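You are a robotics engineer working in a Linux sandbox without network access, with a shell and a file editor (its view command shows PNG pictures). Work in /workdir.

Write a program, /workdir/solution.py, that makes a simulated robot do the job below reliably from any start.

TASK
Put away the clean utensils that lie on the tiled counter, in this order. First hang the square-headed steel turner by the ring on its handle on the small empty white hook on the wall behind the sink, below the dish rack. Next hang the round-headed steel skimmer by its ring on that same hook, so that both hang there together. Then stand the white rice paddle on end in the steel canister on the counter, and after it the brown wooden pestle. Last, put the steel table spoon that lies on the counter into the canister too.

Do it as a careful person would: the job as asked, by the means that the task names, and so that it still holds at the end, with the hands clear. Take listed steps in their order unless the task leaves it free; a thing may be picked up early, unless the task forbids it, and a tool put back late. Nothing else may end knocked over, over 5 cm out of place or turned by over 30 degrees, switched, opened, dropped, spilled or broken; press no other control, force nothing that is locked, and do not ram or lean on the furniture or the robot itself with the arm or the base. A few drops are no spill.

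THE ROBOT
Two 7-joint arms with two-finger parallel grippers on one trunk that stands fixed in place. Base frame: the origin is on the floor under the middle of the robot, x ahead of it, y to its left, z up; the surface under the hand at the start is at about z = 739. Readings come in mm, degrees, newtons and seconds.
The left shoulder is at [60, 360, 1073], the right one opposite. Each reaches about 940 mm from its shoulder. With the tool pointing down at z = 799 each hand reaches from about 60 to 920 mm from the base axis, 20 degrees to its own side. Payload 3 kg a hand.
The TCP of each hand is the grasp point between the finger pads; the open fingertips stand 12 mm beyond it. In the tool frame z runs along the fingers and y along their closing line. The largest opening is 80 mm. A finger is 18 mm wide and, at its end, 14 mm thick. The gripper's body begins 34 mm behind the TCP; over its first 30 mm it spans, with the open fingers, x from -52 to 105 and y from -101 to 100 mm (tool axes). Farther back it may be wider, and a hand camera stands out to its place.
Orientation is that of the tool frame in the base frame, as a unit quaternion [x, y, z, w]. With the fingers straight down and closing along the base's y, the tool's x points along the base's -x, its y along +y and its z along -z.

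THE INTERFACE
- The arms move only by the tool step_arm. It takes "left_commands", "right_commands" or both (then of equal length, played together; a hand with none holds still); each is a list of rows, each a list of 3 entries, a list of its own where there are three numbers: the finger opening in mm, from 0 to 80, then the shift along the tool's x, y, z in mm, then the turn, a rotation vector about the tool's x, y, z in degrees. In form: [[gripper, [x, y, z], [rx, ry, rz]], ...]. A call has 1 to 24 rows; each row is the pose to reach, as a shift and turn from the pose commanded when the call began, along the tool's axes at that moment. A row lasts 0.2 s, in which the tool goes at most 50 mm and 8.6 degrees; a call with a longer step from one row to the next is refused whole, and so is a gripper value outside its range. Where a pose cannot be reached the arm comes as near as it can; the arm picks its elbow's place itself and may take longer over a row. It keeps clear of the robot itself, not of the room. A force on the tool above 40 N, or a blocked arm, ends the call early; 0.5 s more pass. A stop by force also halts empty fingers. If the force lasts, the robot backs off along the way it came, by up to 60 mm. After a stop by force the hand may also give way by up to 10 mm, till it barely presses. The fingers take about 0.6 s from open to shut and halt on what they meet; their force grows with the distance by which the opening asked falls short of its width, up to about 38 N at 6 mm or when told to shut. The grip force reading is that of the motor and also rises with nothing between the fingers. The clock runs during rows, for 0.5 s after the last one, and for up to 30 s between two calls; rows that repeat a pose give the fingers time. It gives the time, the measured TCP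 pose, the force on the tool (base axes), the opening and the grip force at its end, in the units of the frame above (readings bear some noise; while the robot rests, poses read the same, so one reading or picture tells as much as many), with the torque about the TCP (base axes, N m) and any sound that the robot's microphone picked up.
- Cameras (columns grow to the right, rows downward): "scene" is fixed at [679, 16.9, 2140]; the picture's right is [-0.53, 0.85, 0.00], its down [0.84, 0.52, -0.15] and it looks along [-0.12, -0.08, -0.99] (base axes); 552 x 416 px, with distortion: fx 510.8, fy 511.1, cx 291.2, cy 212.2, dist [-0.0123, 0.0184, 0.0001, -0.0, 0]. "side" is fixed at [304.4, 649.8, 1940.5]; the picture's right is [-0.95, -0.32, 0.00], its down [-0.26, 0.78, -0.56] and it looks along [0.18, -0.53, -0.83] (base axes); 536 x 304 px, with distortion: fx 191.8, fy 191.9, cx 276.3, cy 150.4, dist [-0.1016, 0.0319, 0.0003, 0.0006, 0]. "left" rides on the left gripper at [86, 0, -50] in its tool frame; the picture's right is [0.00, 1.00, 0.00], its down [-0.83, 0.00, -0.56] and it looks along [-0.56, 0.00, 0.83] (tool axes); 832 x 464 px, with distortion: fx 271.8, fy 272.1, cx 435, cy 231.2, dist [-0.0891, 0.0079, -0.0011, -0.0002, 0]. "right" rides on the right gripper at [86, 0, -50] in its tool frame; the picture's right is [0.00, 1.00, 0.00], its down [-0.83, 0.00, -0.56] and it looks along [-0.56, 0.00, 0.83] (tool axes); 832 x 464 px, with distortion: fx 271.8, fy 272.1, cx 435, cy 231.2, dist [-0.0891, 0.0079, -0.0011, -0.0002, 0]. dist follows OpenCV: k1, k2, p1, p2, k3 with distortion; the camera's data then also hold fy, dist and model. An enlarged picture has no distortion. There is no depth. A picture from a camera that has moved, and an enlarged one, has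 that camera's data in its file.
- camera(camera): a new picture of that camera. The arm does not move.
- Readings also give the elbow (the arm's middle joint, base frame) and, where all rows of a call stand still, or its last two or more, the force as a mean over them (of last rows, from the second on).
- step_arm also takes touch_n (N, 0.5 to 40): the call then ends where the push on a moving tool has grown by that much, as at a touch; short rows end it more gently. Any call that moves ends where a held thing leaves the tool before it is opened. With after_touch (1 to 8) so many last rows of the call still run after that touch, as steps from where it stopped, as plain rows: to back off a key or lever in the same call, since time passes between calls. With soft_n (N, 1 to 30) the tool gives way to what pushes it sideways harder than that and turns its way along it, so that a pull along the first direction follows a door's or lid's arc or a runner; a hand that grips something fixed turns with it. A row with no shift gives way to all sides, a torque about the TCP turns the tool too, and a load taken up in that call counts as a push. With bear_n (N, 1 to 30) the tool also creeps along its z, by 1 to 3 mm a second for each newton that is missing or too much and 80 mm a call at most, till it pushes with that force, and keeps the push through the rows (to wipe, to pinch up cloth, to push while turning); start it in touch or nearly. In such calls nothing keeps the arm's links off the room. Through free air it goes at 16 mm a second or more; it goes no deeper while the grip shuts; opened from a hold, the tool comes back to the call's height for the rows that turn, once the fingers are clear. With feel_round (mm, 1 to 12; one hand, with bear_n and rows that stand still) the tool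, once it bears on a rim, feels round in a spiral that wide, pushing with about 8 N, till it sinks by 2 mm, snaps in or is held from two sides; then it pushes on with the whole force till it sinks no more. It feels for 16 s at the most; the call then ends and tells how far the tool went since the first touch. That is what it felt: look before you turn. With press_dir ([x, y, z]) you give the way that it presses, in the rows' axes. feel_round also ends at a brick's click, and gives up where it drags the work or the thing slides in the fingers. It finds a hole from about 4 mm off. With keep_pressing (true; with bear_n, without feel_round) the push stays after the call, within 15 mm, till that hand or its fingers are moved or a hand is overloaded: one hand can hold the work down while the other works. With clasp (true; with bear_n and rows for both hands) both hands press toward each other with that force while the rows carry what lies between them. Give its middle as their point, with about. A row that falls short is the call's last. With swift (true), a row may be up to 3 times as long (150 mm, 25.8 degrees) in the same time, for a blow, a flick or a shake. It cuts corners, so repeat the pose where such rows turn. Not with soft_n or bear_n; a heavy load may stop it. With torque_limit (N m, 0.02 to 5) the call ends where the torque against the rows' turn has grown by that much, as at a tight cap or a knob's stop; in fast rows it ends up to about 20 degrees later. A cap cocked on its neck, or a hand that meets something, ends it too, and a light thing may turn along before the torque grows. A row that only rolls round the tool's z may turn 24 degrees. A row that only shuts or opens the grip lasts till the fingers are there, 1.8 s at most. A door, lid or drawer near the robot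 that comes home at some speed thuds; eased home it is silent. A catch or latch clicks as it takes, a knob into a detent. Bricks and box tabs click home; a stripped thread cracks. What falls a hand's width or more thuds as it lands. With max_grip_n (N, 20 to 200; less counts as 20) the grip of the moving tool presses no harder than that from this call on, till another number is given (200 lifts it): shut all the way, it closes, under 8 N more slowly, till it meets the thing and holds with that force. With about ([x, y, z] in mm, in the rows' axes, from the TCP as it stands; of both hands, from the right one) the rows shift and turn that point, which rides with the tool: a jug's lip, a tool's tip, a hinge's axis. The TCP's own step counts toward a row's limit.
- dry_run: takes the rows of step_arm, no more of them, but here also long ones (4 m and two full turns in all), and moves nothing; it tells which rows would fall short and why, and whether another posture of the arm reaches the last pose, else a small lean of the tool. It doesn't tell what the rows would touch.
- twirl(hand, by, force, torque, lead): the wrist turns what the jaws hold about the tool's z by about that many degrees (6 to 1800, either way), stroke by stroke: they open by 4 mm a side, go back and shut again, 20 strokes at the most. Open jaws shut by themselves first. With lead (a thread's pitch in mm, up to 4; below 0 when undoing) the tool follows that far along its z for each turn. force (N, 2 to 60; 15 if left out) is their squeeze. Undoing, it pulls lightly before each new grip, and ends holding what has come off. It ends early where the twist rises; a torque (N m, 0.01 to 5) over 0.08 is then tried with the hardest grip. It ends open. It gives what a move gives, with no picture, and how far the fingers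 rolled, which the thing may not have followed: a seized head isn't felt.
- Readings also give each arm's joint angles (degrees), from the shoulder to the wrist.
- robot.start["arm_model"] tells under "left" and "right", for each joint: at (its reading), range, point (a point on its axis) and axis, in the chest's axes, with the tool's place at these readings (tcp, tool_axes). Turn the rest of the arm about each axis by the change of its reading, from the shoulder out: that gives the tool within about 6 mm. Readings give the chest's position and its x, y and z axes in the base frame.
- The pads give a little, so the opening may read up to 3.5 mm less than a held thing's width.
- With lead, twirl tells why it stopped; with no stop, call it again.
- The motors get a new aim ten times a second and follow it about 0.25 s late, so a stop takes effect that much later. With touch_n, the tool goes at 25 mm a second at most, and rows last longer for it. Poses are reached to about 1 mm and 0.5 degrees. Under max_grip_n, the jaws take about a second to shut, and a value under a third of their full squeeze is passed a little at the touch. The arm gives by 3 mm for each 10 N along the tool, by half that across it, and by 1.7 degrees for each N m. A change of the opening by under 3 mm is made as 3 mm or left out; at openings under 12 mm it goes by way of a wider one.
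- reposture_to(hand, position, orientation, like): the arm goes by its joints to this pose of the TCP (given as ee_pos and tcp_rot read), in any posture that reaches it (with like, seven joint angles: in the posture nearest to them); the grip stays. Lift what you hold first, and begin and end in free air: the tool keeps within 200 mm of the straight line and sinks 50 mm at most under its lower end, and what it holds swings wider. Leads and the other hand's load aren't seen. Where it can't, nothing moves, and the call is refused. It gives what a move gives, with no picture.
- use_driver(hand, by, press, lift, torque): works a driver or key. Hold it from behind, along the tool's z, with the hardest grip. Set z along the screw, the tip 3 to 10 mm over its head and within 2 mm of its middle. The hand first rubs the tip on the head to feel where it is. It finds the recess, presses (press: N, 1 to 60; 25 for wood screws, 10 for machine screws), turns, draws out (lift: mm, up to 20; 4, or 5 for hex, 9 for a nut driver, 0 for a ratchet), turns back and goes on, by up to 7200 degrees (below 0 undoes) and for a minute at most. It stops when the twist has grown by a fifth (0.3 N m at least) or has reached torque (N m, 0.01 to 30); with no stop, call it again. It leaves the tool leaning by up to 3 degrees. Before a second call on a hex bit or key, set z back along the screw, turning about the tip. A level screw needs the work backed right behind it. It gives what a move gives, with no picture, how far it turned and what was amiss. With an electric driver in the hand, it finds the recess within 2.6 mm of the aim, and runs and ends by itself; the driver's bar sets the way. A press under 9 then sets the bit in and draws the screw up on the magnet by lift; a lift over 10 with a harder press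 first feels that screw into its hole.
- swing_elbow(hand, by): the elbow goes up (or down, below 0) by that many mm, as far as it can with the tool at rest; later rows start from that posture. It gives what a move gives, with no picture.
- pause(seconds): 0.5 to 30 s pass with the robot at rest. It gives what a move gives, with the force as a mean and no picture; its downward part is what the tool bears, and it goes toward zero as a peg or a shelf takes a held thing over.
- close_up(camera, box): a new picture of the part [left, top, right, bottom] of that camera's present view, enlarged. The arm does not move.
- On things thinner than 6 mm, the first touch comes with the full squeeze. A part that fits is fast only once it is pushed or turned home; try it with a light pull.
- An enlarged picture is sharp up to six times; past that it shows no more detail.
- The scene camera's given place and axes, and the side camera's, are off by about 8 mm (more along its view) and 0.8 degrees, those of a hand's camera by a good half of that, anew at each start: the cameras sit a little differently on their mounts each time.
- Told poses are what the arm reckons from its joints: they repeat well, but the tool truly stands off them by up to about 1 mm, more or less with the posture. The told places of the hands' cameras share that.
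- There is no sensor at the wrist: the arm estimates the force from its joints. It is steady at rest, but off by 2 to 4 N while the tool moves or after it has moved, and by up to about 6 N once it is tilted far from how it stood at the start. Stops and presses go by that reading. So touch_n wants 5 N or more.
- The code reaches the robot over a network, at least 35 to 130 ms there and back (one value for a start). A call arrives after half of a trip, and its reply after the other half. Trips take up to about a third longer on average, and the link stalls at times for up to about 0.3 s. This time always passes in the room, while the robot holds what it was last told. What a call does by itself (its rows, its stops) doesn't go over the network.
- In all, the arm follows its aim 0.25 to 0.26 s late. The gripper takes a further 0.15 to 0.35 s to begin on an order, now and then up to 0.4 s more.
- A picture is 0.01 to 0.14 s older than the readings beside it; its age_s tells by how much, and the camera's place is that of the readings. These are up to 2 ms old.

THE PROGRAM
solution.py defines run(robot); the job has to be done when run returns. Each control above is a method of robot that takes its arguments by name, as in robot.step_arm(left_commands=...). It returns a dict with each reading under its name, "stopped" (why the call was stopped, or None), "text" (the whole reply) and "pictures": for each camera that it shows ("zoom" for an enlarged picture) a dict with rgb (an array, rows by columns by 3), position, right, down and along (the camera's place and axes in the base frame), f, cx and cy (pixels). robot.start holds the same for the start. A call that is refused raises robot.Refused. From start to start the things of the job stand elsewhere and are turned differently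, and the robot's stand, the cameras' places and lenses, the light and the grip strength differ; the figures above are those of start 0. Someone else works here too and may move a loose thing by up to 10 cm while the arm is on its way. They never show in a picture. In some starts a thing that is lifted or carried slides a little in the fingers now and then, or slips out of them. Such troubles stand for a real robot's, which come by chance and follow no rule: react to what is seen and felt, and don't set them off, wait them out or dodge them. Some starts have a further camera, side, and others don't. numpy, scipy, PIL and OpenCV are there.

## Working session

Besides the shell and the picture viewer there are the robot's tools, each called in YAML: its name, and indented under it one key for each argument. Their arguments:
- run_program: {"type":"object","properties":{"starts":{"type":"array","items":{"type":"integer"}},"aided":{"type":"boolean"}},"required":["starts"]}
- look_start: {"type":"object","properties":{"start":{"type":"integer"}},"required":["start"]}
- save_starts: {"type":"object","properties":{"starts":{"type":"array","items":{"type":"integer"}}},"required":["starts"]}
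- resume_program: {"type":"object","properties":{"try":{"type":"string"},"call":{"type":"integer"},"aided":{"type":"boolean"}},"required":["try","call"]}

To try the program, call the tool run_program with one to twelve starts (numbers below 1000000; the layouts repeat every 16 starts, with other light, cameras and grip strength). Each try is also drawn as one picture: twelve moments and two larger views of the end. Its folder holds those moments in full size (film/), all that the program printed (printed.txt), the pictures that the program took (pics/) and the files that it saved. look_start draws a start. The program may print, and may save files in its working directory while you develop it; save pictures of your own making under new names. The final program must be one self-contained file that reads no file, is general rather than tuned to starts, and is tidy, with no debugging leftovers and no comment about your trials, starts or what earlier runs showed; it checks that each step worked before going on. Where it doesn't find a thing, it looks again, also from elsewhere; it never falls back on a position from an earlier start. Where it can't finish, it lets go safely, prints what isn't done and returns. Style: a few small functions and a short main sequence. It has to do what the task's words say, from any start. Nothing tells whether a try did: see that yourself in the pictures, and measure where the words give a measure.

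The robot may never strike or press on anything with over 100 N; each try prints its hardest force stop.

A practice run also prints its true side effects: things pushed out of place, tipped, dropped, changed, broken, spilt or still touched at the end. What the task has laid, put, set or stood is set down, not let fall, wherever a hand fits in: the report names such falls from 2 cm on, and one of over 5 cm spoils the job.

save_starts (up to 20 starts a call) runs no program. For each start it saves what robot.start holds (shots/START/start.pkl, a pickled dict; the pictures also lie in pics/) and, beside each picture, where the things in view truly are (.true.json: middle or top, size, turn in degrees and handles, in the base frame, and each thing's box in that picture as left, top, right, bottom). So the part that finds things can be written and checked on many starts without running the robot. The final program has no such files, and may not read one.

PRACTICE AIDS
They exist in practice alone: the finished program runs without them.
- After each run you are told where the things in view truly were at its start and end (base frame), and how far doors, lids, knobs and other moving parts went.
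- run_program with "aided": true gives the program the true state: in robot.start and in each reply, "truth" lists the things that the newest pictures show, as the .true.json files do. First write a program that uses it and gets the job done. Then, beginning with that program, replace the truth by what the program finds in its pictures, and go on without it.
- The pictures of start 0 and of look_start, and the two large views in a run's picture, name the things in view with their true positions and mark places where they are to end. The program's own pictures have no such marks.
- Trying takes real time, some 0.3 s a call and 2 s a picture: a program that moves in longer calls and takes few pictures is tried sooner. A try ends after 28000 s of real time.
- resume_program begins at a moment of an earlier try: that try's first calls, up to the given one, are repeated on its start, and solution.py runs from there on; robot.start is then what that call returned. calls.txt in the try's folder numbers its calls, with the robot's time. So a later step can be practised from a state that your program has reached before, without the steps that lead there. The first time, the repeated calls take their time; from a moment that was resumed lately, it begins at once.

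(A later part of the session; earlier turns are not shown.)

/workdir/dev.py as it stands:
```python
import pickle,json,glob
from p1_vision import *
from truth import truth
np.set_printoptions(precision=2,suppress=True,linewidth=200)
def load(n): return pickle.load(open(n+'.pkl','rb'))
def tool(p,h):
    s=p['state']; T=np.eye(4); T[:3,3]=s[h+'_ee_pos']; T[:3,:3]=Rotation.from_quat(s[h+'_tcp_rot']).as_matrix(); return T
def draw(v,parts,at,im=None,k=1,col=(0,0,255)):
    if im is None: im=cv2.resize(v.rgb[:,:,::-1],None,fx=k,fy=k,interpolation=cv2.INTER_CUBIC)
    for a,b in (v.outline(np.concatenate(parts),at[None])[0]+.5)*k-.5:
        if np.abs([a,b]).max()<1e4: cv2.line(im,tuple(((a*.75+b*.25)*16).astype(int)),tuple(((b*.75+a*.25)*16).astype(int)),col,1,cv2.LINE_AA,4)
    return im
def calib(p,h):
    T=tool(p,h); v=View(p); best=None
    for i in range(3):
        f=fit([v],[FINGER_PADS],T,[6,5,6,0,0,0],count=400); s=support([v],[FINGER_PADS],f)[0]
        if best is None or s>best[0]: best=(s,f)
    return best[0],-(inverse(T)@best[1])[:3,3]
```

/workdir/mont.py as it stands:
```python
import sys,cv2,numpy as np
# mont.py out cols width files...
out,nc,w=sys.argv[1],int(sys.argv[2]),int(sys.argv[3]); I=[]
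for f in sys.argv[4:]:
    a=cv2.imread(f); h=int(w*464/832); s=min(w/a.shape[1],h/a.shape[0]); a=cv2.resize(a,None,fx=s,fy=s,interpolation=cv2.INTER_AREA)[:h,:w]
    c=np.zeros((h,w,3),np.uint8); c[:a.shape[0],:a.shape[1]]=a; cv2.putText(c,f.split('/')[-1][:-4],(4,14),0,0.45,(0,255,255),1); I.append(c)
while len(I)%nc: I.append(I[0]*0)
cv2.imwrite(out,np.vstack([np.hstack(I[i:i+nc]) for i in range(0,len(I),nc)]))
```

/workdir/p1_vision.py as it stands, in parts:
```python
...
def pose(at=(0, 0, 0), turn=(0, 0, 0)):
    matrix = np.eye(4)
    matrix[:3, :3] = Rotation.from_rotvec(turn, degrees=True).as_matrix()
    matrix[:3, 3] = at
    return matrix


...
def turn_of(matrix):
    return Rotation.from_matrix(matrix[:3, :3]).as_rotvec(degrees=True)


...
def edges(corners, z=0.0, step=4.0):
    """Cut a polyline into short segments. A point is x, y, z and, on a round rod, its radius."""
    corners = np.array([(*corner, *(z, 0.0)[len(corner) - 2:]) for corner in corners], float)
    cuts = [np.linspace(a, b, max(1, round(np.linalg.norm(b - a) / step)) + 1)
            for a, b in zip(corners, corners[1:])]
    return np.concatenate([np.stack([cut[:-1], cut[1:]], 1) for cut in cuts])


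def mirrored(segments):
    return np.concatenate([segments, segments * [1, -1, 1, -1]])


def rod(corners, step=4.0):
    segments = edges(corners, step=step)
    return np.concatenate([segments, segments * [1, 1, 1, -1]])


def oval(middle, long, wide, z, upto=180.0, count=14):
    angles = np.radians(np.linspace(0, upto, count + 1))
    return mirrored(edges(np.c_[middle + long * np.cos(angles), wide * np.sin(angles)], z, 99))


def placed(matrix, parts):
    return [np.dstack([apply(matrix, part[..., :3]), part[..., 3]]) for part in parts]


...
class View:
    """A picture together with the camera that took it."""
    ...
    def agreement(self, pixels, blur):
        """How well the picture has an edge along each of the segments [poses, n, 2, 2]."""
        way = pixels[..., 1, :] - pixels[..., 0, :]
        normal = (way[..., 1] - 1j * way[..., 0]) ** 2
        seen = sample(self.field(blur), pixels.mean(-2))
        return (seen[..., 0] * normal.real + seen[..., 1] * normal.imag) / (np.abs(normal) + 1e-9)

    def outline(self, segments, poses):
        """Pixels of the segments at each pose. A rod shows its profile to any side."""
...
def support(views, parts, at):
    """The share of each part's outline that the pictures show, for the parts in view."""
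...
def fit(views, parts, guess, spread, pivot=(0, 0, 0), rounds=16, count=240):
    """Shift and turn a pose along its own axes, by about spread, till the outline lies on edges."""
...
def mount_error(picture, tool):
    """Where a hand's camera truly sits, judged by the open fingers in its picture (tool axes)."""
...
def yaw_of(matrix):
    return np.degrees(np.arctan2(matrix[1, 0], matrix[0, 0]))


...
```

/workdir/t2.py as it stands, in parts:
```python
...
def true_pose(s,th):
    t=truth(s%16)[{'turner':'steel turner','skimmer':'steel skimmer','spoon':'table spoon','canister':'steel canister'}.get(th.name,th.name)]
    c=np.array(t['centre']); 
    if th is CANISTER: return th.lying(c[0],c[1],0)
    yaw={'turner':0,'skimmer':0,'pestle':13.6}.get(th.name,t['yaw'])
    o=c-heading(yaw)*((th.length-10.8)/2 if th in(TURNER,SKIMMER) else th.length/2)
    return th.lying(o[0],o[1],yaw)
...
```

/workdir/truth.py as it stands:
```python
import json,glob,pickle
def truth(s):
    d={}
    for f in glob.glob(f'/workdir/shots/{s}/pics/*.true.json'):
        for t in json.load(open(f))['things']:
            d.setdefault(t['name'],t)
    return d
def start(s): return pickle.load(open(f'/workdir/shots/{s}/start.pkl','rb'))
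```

View /workdir/v/m.png

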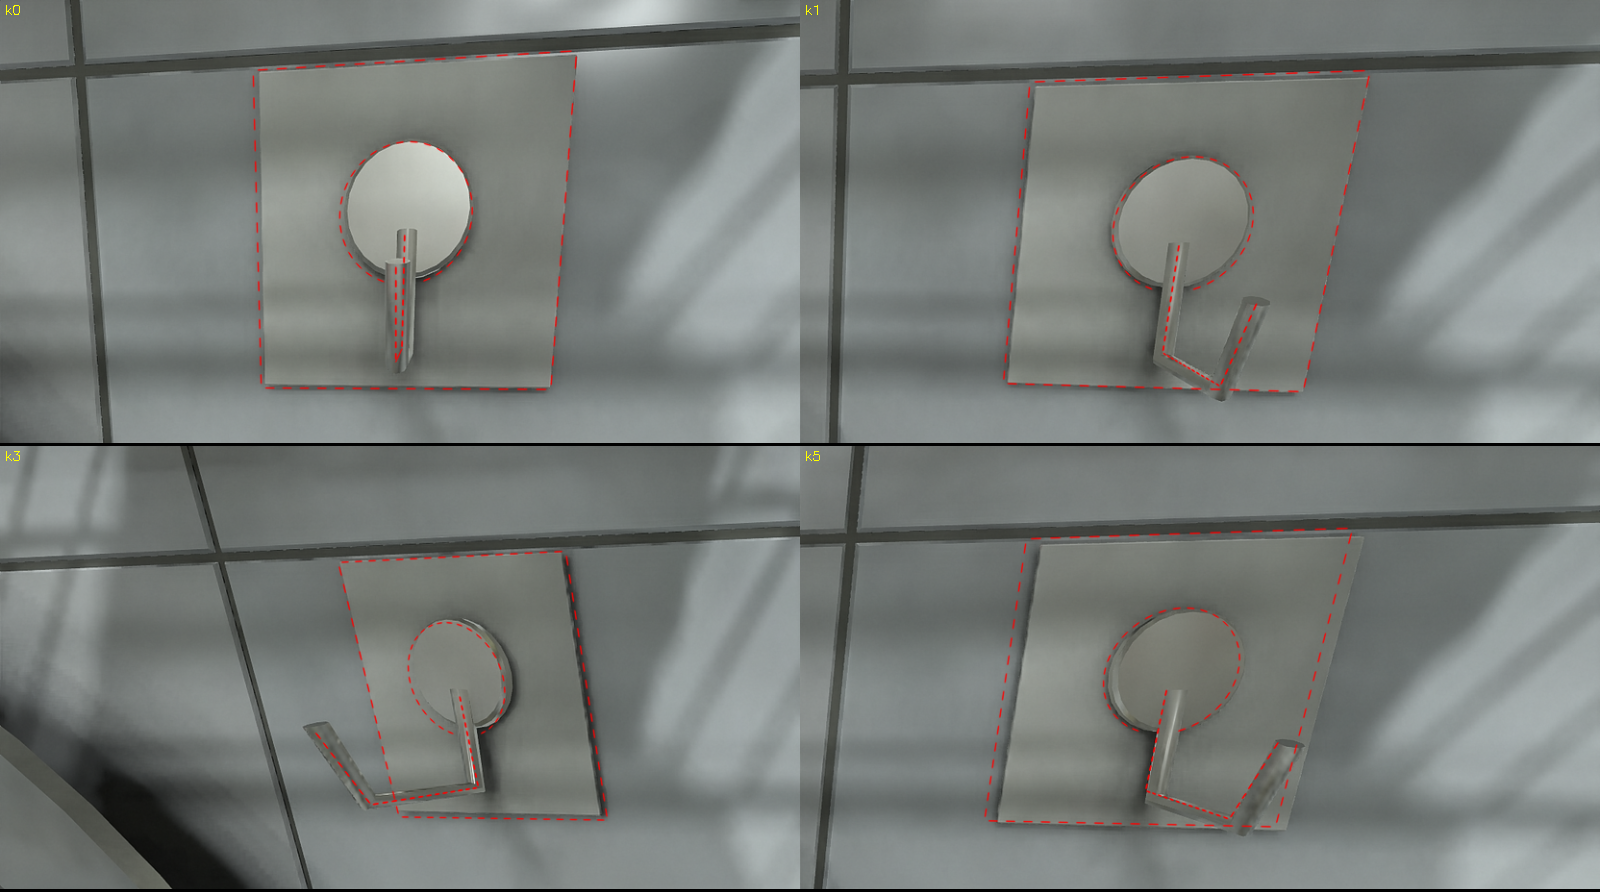

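```bash
cd /workdir && cat > t3.py <<'E'
from dev import *
R='runs/006_start0/'
p=load(R+'cal'); e=mount_error(p,tool(p,'right')); print(e)
V=[]
for i in range(6):
    p=load(R+f'k{i}z'); V.append(View(p,tool(p,'right')[:3,:3]@e))
WALL=pose(turn=(0,-90,0))
def hook(q):
    cx,cz,bx,bz,st,dx,dz,dr,px,pz,ph,r=q
    wire=rod([(0,0,0,r),(cx,0,cz,r),(bx,0,bz,r),(bx,0,st,r)],2.0)
    tip=edges([(0.5,-1.4,.3),(.5,1.4,.3)],step=.3); top=edges([(bx,-1.4,st),(bx,1.4,st)],step=.5)
    disc=placed(pose((dx,0,dz))@WALL,[oval(0,dr,dr,0,165,14)])[0]
    pad=placed(pose((px,0,pz))@WALL,[mirrored(edges([(-ph,0),(-ph,ph),(ph,ph),(ph,0)]))])[0]
    return [np.concatenate([wire,tip,top]),disc,pad]
q=np.array([7.5,-16.3,33,-14,10,33,14,12.7,35.5,10,31,1.6]); o=np.array([855.5,-454,1188.])
rng=np.random.default_rng(1)
P=[pose(o)]*6
def score(q,blur):
    H=hook(q)
    return sum(w*v.agreement(v.outline(h,T[None]),blur).mean() for v,T in zip(V,P) for h,w in zip(H,(2,1,1)))/24
for outer in range(5):
  P=[fit([v],hook(q),T,[1.2,1.2,1.2,.5,.5,.5] if outer<2 else [.4,.4,.4,.3,.3,.3],pivot=(35,0,10)) for v,T in zip(V,P)]
  sd=np.r_[np.ones(11)*.5,.0]; sd[10]=0
  for it,blur in enumerate([1]*3+[None]*9):
    X=q+rng.normal(size=(100,12))*sd; S=[score(a,blur) for a in X]; b=X[np.argsort(S)[::-1][:15]]
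    sd=.6*sd+.4*np.sqrt(((b-q)**2).mean(0)); q=b.mean(0)
  print(q,score(q,None))
for i,(v,T) in enumerate(zip(V,P)):
    cv2.imwrite(f'v/k{i}.png',draw(v,hook(q),T)); print(T[:3,3],turn_of(T),support([v],hook(q),T))
E
python3 t3.py && python3 mont.py v/m.png 2 800 v/k2.png v/k1.png v/k3.png v/k5.png
```

```text
[-2.2  -2.23  4.12]
[  7.23 -16.26  32.09 -14.13  10.5   33.2   13.82  12.8   35.4   10.04  31.     1.6 ] 1.6975746172076196
[  6.86 -16.23  32.06 -14.08  10.24  33.23  13.84  12.82  35.37  10.01  31.     1.6 ] 1.7368939381374757
[  6.73 -16.22  32.08 -14.05  10.26  33.28  13.84  12.83  35.33  10.03  31.     1.6 ] 1.7429543896275845
[  6.67 -16.21  32.04 -14.09  10.42  33.22  13.82  12.83  35.31  10.02  31.     1.6 ] 1.7439070878271188
[  6.53 -16.21  32.01 -14.11  10.3   33.69  13.11  13.58  35.34  10.04  31.     1.6 ] 1.695384811177867
[ 856.26 -454.63 1187.08] [ 0.19 -0.58  0.49] [0.71 0.75 0.93]
[ 855.89 -453.06 1187.42] [ 0.41  0.39 -0.43] [0.6  0.78 0.91]
[ 855.83 -453.71 1188.37] [ 0.36  0.41 -0.21] [0.72 0.75 0.93]
[ 856.79 -453.55 1188.61] [ 0.4   0.25 -0.17] [0.65 0.54 0.93]
[ 855.86 -454.23 1188.22] [0.43 0.95 1.13] [0.56 0.59 0.91]
[ 854.9  -454.31 1187.01] [ 0.44  0.53 -0.47] [0.67 0.74 0.94]
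```

View /workdir/v/m.png

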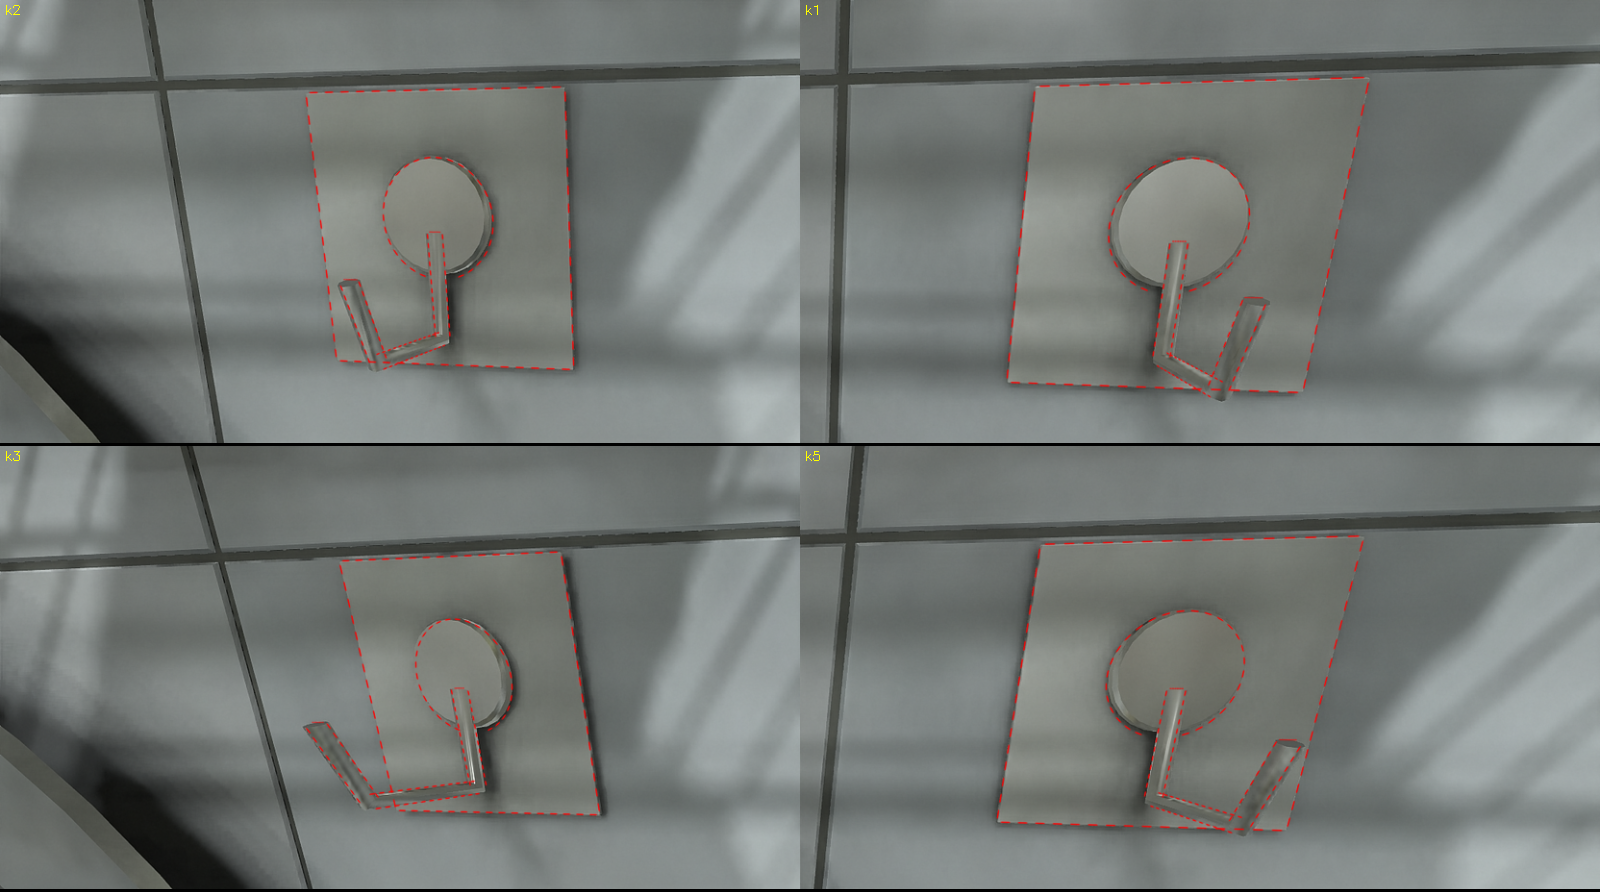

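```bash
cd /workdir
python3 - <<'E'
from t2 import *
from truth import start
from kin import *
m=start(0)['arm_model']['right']
for k,v in m.items(): print(k,np.round(v,2).tolist())
print(sorted(truth(0).keys()))
for s in range(16):
    t=truth(s); hk=np.array(t['white hook']['top']); sh=hk-[871,-454,1175]
    out=[]
    for th in (PADDLE,SPOON,CANISTER):
        T=true_pose(s,th); out.append('%s %4.0f %4.0f %4.0f'%(th.name[-6:],*(T[:3,3]-sh)[:2],yaw_of(T)))
    print(s,sh[:2],*out,sep=' | ')
E
```

```text
at [27.97, -6.24, 6.11, 90.58, 0.7, 95.54, 34.07]
range [[-164.0, 164.0], [-99.0, 99.0], [-164.0, 164.0], [6.0, 174.0], [-164.0, 164.0], [-33.0, 179.0], [-209.0, 119.0]]
point [[60.0, -360.0, 0.0], [60.0, -360.0, 0.0], [29.7, -376.1, 314.1], [97.6, -330.1, 323.0], [406.8, -119.6, 442.8], [406.8, -119.6, 442.8], [479.7, -70.1, 335.9]]
axis [[0.0, 0.0, 1.0], [-0.47, 0.88, 0.0], [-0.1, -0.05, 0.99], [-0.56, 0.83, -0.01], [0.82, 0.56, 0.1], [-0.56, 0.83, 0.0], [0.0, 0.0, -1.0]]Traceback (most recent call last):
  File "<stdin>", line 5, in <module>
    return _wrapfunc(a, 'round', decimals=decimals, out=out)
    return _wrapit(obj, method, *args, **kwds)
    result = getattr(arr, method)(*args, **kwds)
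numpy._core._exceptions._UFuncOutputCastingError: Cannot cast ufunc 'multiply' output from dtype('float64') to dtype('bool') with casting rule 'same_kind'
```

```bash
cd /workdir && R=runs/005_start && python3 mont.py v/m.png 2 832 ${R}26/sl.png ${R}26/sr.png ${R}20/sl.png ${R}20/sr.png; ls ${R}26
```

```text
calls.txt
film
film.png
h0.pkl
h0.png
h0z.pkl
h0z.png
h1.pkl
h1.png
h1z.pkl
h1z.png
pics
printed.txt
sl.pkl
sl.png
slz.pkl
slz.png
solution.py
sr.pkl
sr.png
srz.pkl
srz.png
```

View /workdir/v/m.png

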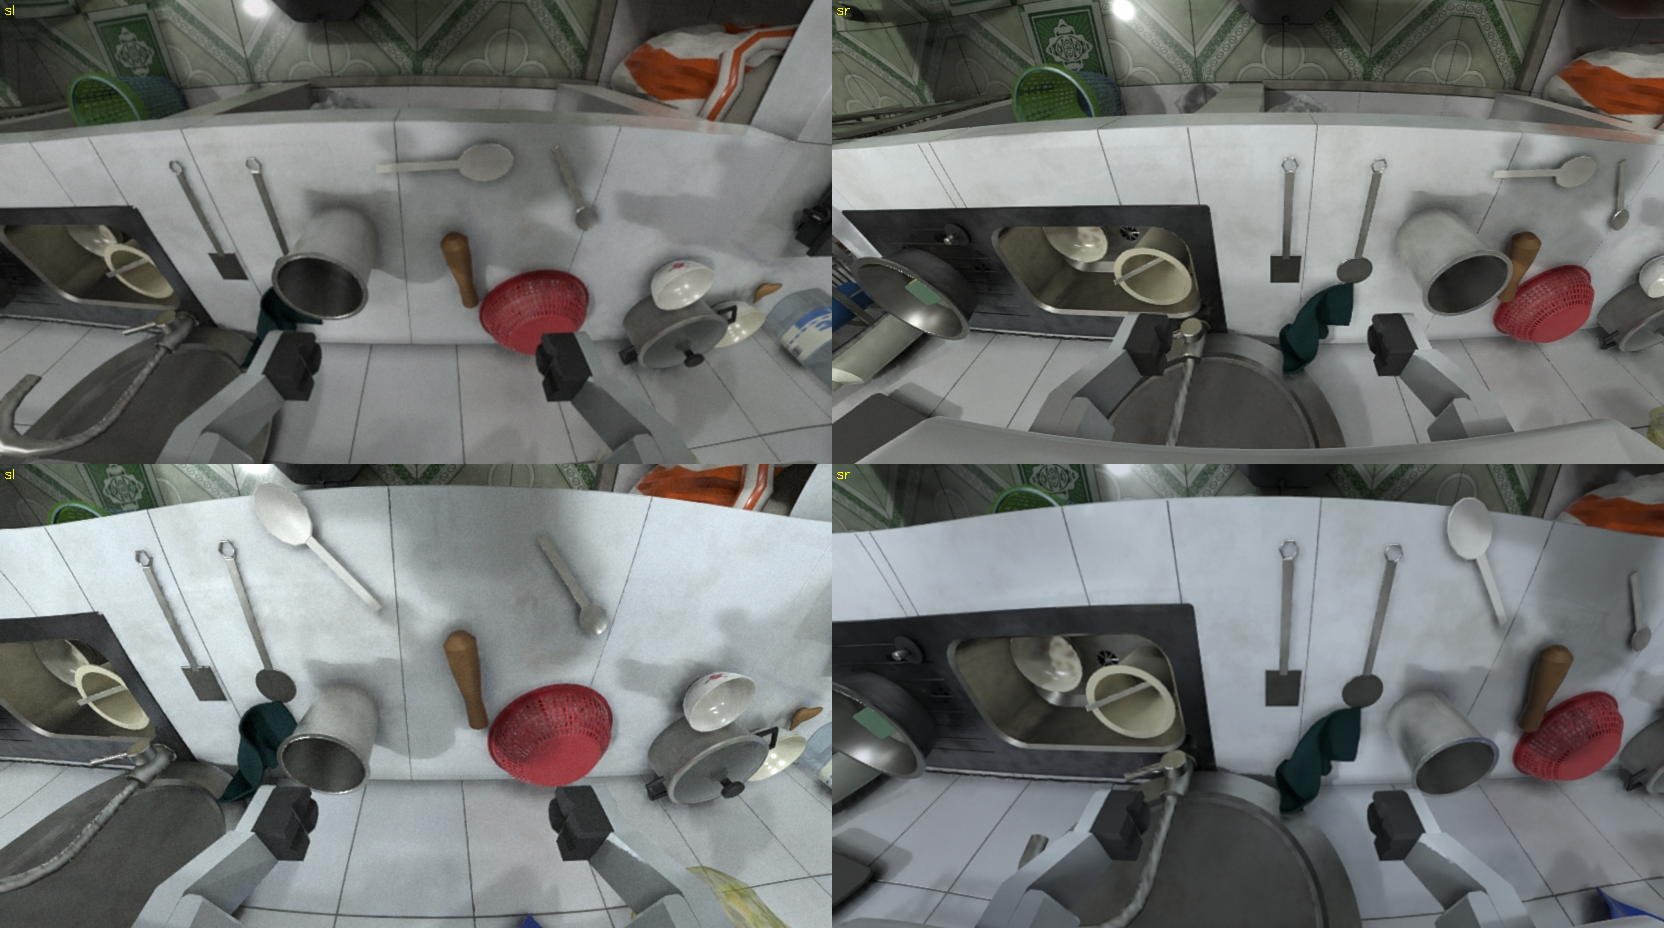

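```bash
cd /workdir && python3 - <<'E'
from t2 import *
from truth import start
from kin import *
m=start(0)['arm_model']['right']
print(m.keys())
for k,t in sorted(truth(0).items()): print(k,t.get('centre',t.get('top')),t.get('size'))
for s in range(16):
    t=truth(s); hk=np.array(t['white hook']['top']); sh=hk-[871,-454,1175]
    out=[]
    for th in (PADDLE,SPOON,CANISTER):
        T=true_pose(s,th); out.append('%s %4.0f %4.0f %4.0f'%(th.name[-6:],*(T[:3,3]-sh)[:2],yaw_of(T)))
    print(s,sh[:2],*out,sep=' | ')
E
```

```text
dict_keys(['at', 'range', 'point', 'axis', 'slides', 'tcp', 'tool_axes'])
hand towel [866.0, 485.0, 1158.0] None
pestle [643.0, 413.0, 759.0] [46.0, 46.0, 172.0]
rack pot [684.0, 267.0, 743.0] [79.0, 79.0]
rice bowl [760.0, -185.0, 1379.0] [112.0, 107.0, 56.0]
rice paddle [465.0, 229.0, 744.0] [190.0, 55.0, 10.0]
steel canister [684.0, 267.0, 802.0] [116.0, 116.0, 125.0]
steel dipper [852.0, 212.0, 1262.0] [256.0, 99.0, 139.0]
steel skimmer [563.0, 100.0, 741.0] [68.0, 4.0, 251.0]
steel turner [561.0, -30.0, 741.0] [56.0, 4.0, 247.0]
table spoon [493.0, 580.0, 741.0] [160.0, 36.0, 10.0]
tea cup [800.0, -173.0, 1603.0] [60.0, 57.0, 51.0]
white hook [871.0, -454.0, 1175.0] [8.0, 24.0]
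0 | [0. 0.] | paddle  560  232 -178 | spoon  413  574    4 | nister  684  267    0
1 | [ 50. -50.] | paddle  560  277 -177 | spoon  500  482  100 | nister  665  263    0
2 | [-50. -50.] | paddle  502  336  -85 | spoon  494  514   54 | nister  676  207    0
3 | [ 0. 50.] | paddle  584  220  168 | spoon  461  441  106 | nister  711  257    0
4 | [-100.    0.] | paddle  532  287 -139 | spoon  444  486   43 | nister  706  210    0
5 | [-50. -50.] | paddle  562  161  138 | spoon  414  333   52 | nister  714  277    0Traceback (most recent call last):
  File "<stdin>", line 8, in <module>
KeyError: 'white hook'
```

```bash
cd /workdir && python3 - <<'E'
from t2 import *
for s in range(16):
    t=truth(s); sh=np.array(t['steel turner']['centre'])-[561,-30,741]
    out=[]
    for th in (PADDLE,SPOON,CANISTER):
        T=true_pose(s,th); out.append('%s %4.0f %4.0f %4.0f'%(th.name[-6:],*(T[:3,3]-sh)[:2],yaw_of(T)))
    print(s,sh[:2],*out,sep=' | ')
E
```

```text
0 | [0. 0.] | paddle  560  232 -178 | spoon  413  574    4 | nister  684  267    0
1 | [ 50. -50.] | paddle  560  277 -177 | spoon  500  482  100 | nister  665  263    0
2 | [-50. -50.] | paddle  502  336  -85 | spoon  494  514   54 | nister  676  207    0
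3 | [ 0. 50.] | paddle  584  220  168 | spoon  461  441  106 | nister  711  257    0
4 | [-100.    0.] | paddle  532  287 -139 | spoon  444  486   43 | nister  706  210    0
5 | [-50. -50.] | paddle  562  161  138 | spoon  414  333   52 | nister  714  277    0
6 | [-50. -50.] | paddle  443  361  -76 | spoon  471  574  -31 | nister  688  263    0
7 | [  0. -50.] | paddle  401  428  -52 | spoon  517  623  -55 | nister  697  225    0
8 | [-50. -50.] | paddle  398  310  -57 | spoon  390  610   34 | nister  695  224    0
9 | [ 50. -50.] | paddle  397  311  -44 | spoon  545  565  111 | nister  657  270    0
10 | [0. 0.] | paddle  458  281   94 | spoon  426  528   35 | nister  574  214    0
11 | [-50. -50.] | paddle  494  172   93 | spoon  547  631 -147 | nister  689  232    0
12 | [-50.   0.] | paddle  510  355  -90 | spoon  393  445   41 | nister  680  215    0
13 | [0. 0.] | paddle  585  167  153 | spoon  496  296   93 | nister  727  253    0
14 | [-100.    0.] | paddle  382  212    5 | spoon  627  501  167 | nister  691  265    0
15 | [-50. -50.] | paddle  566  191  154 | spoon  438  506   12 | nister  683  241    0
```

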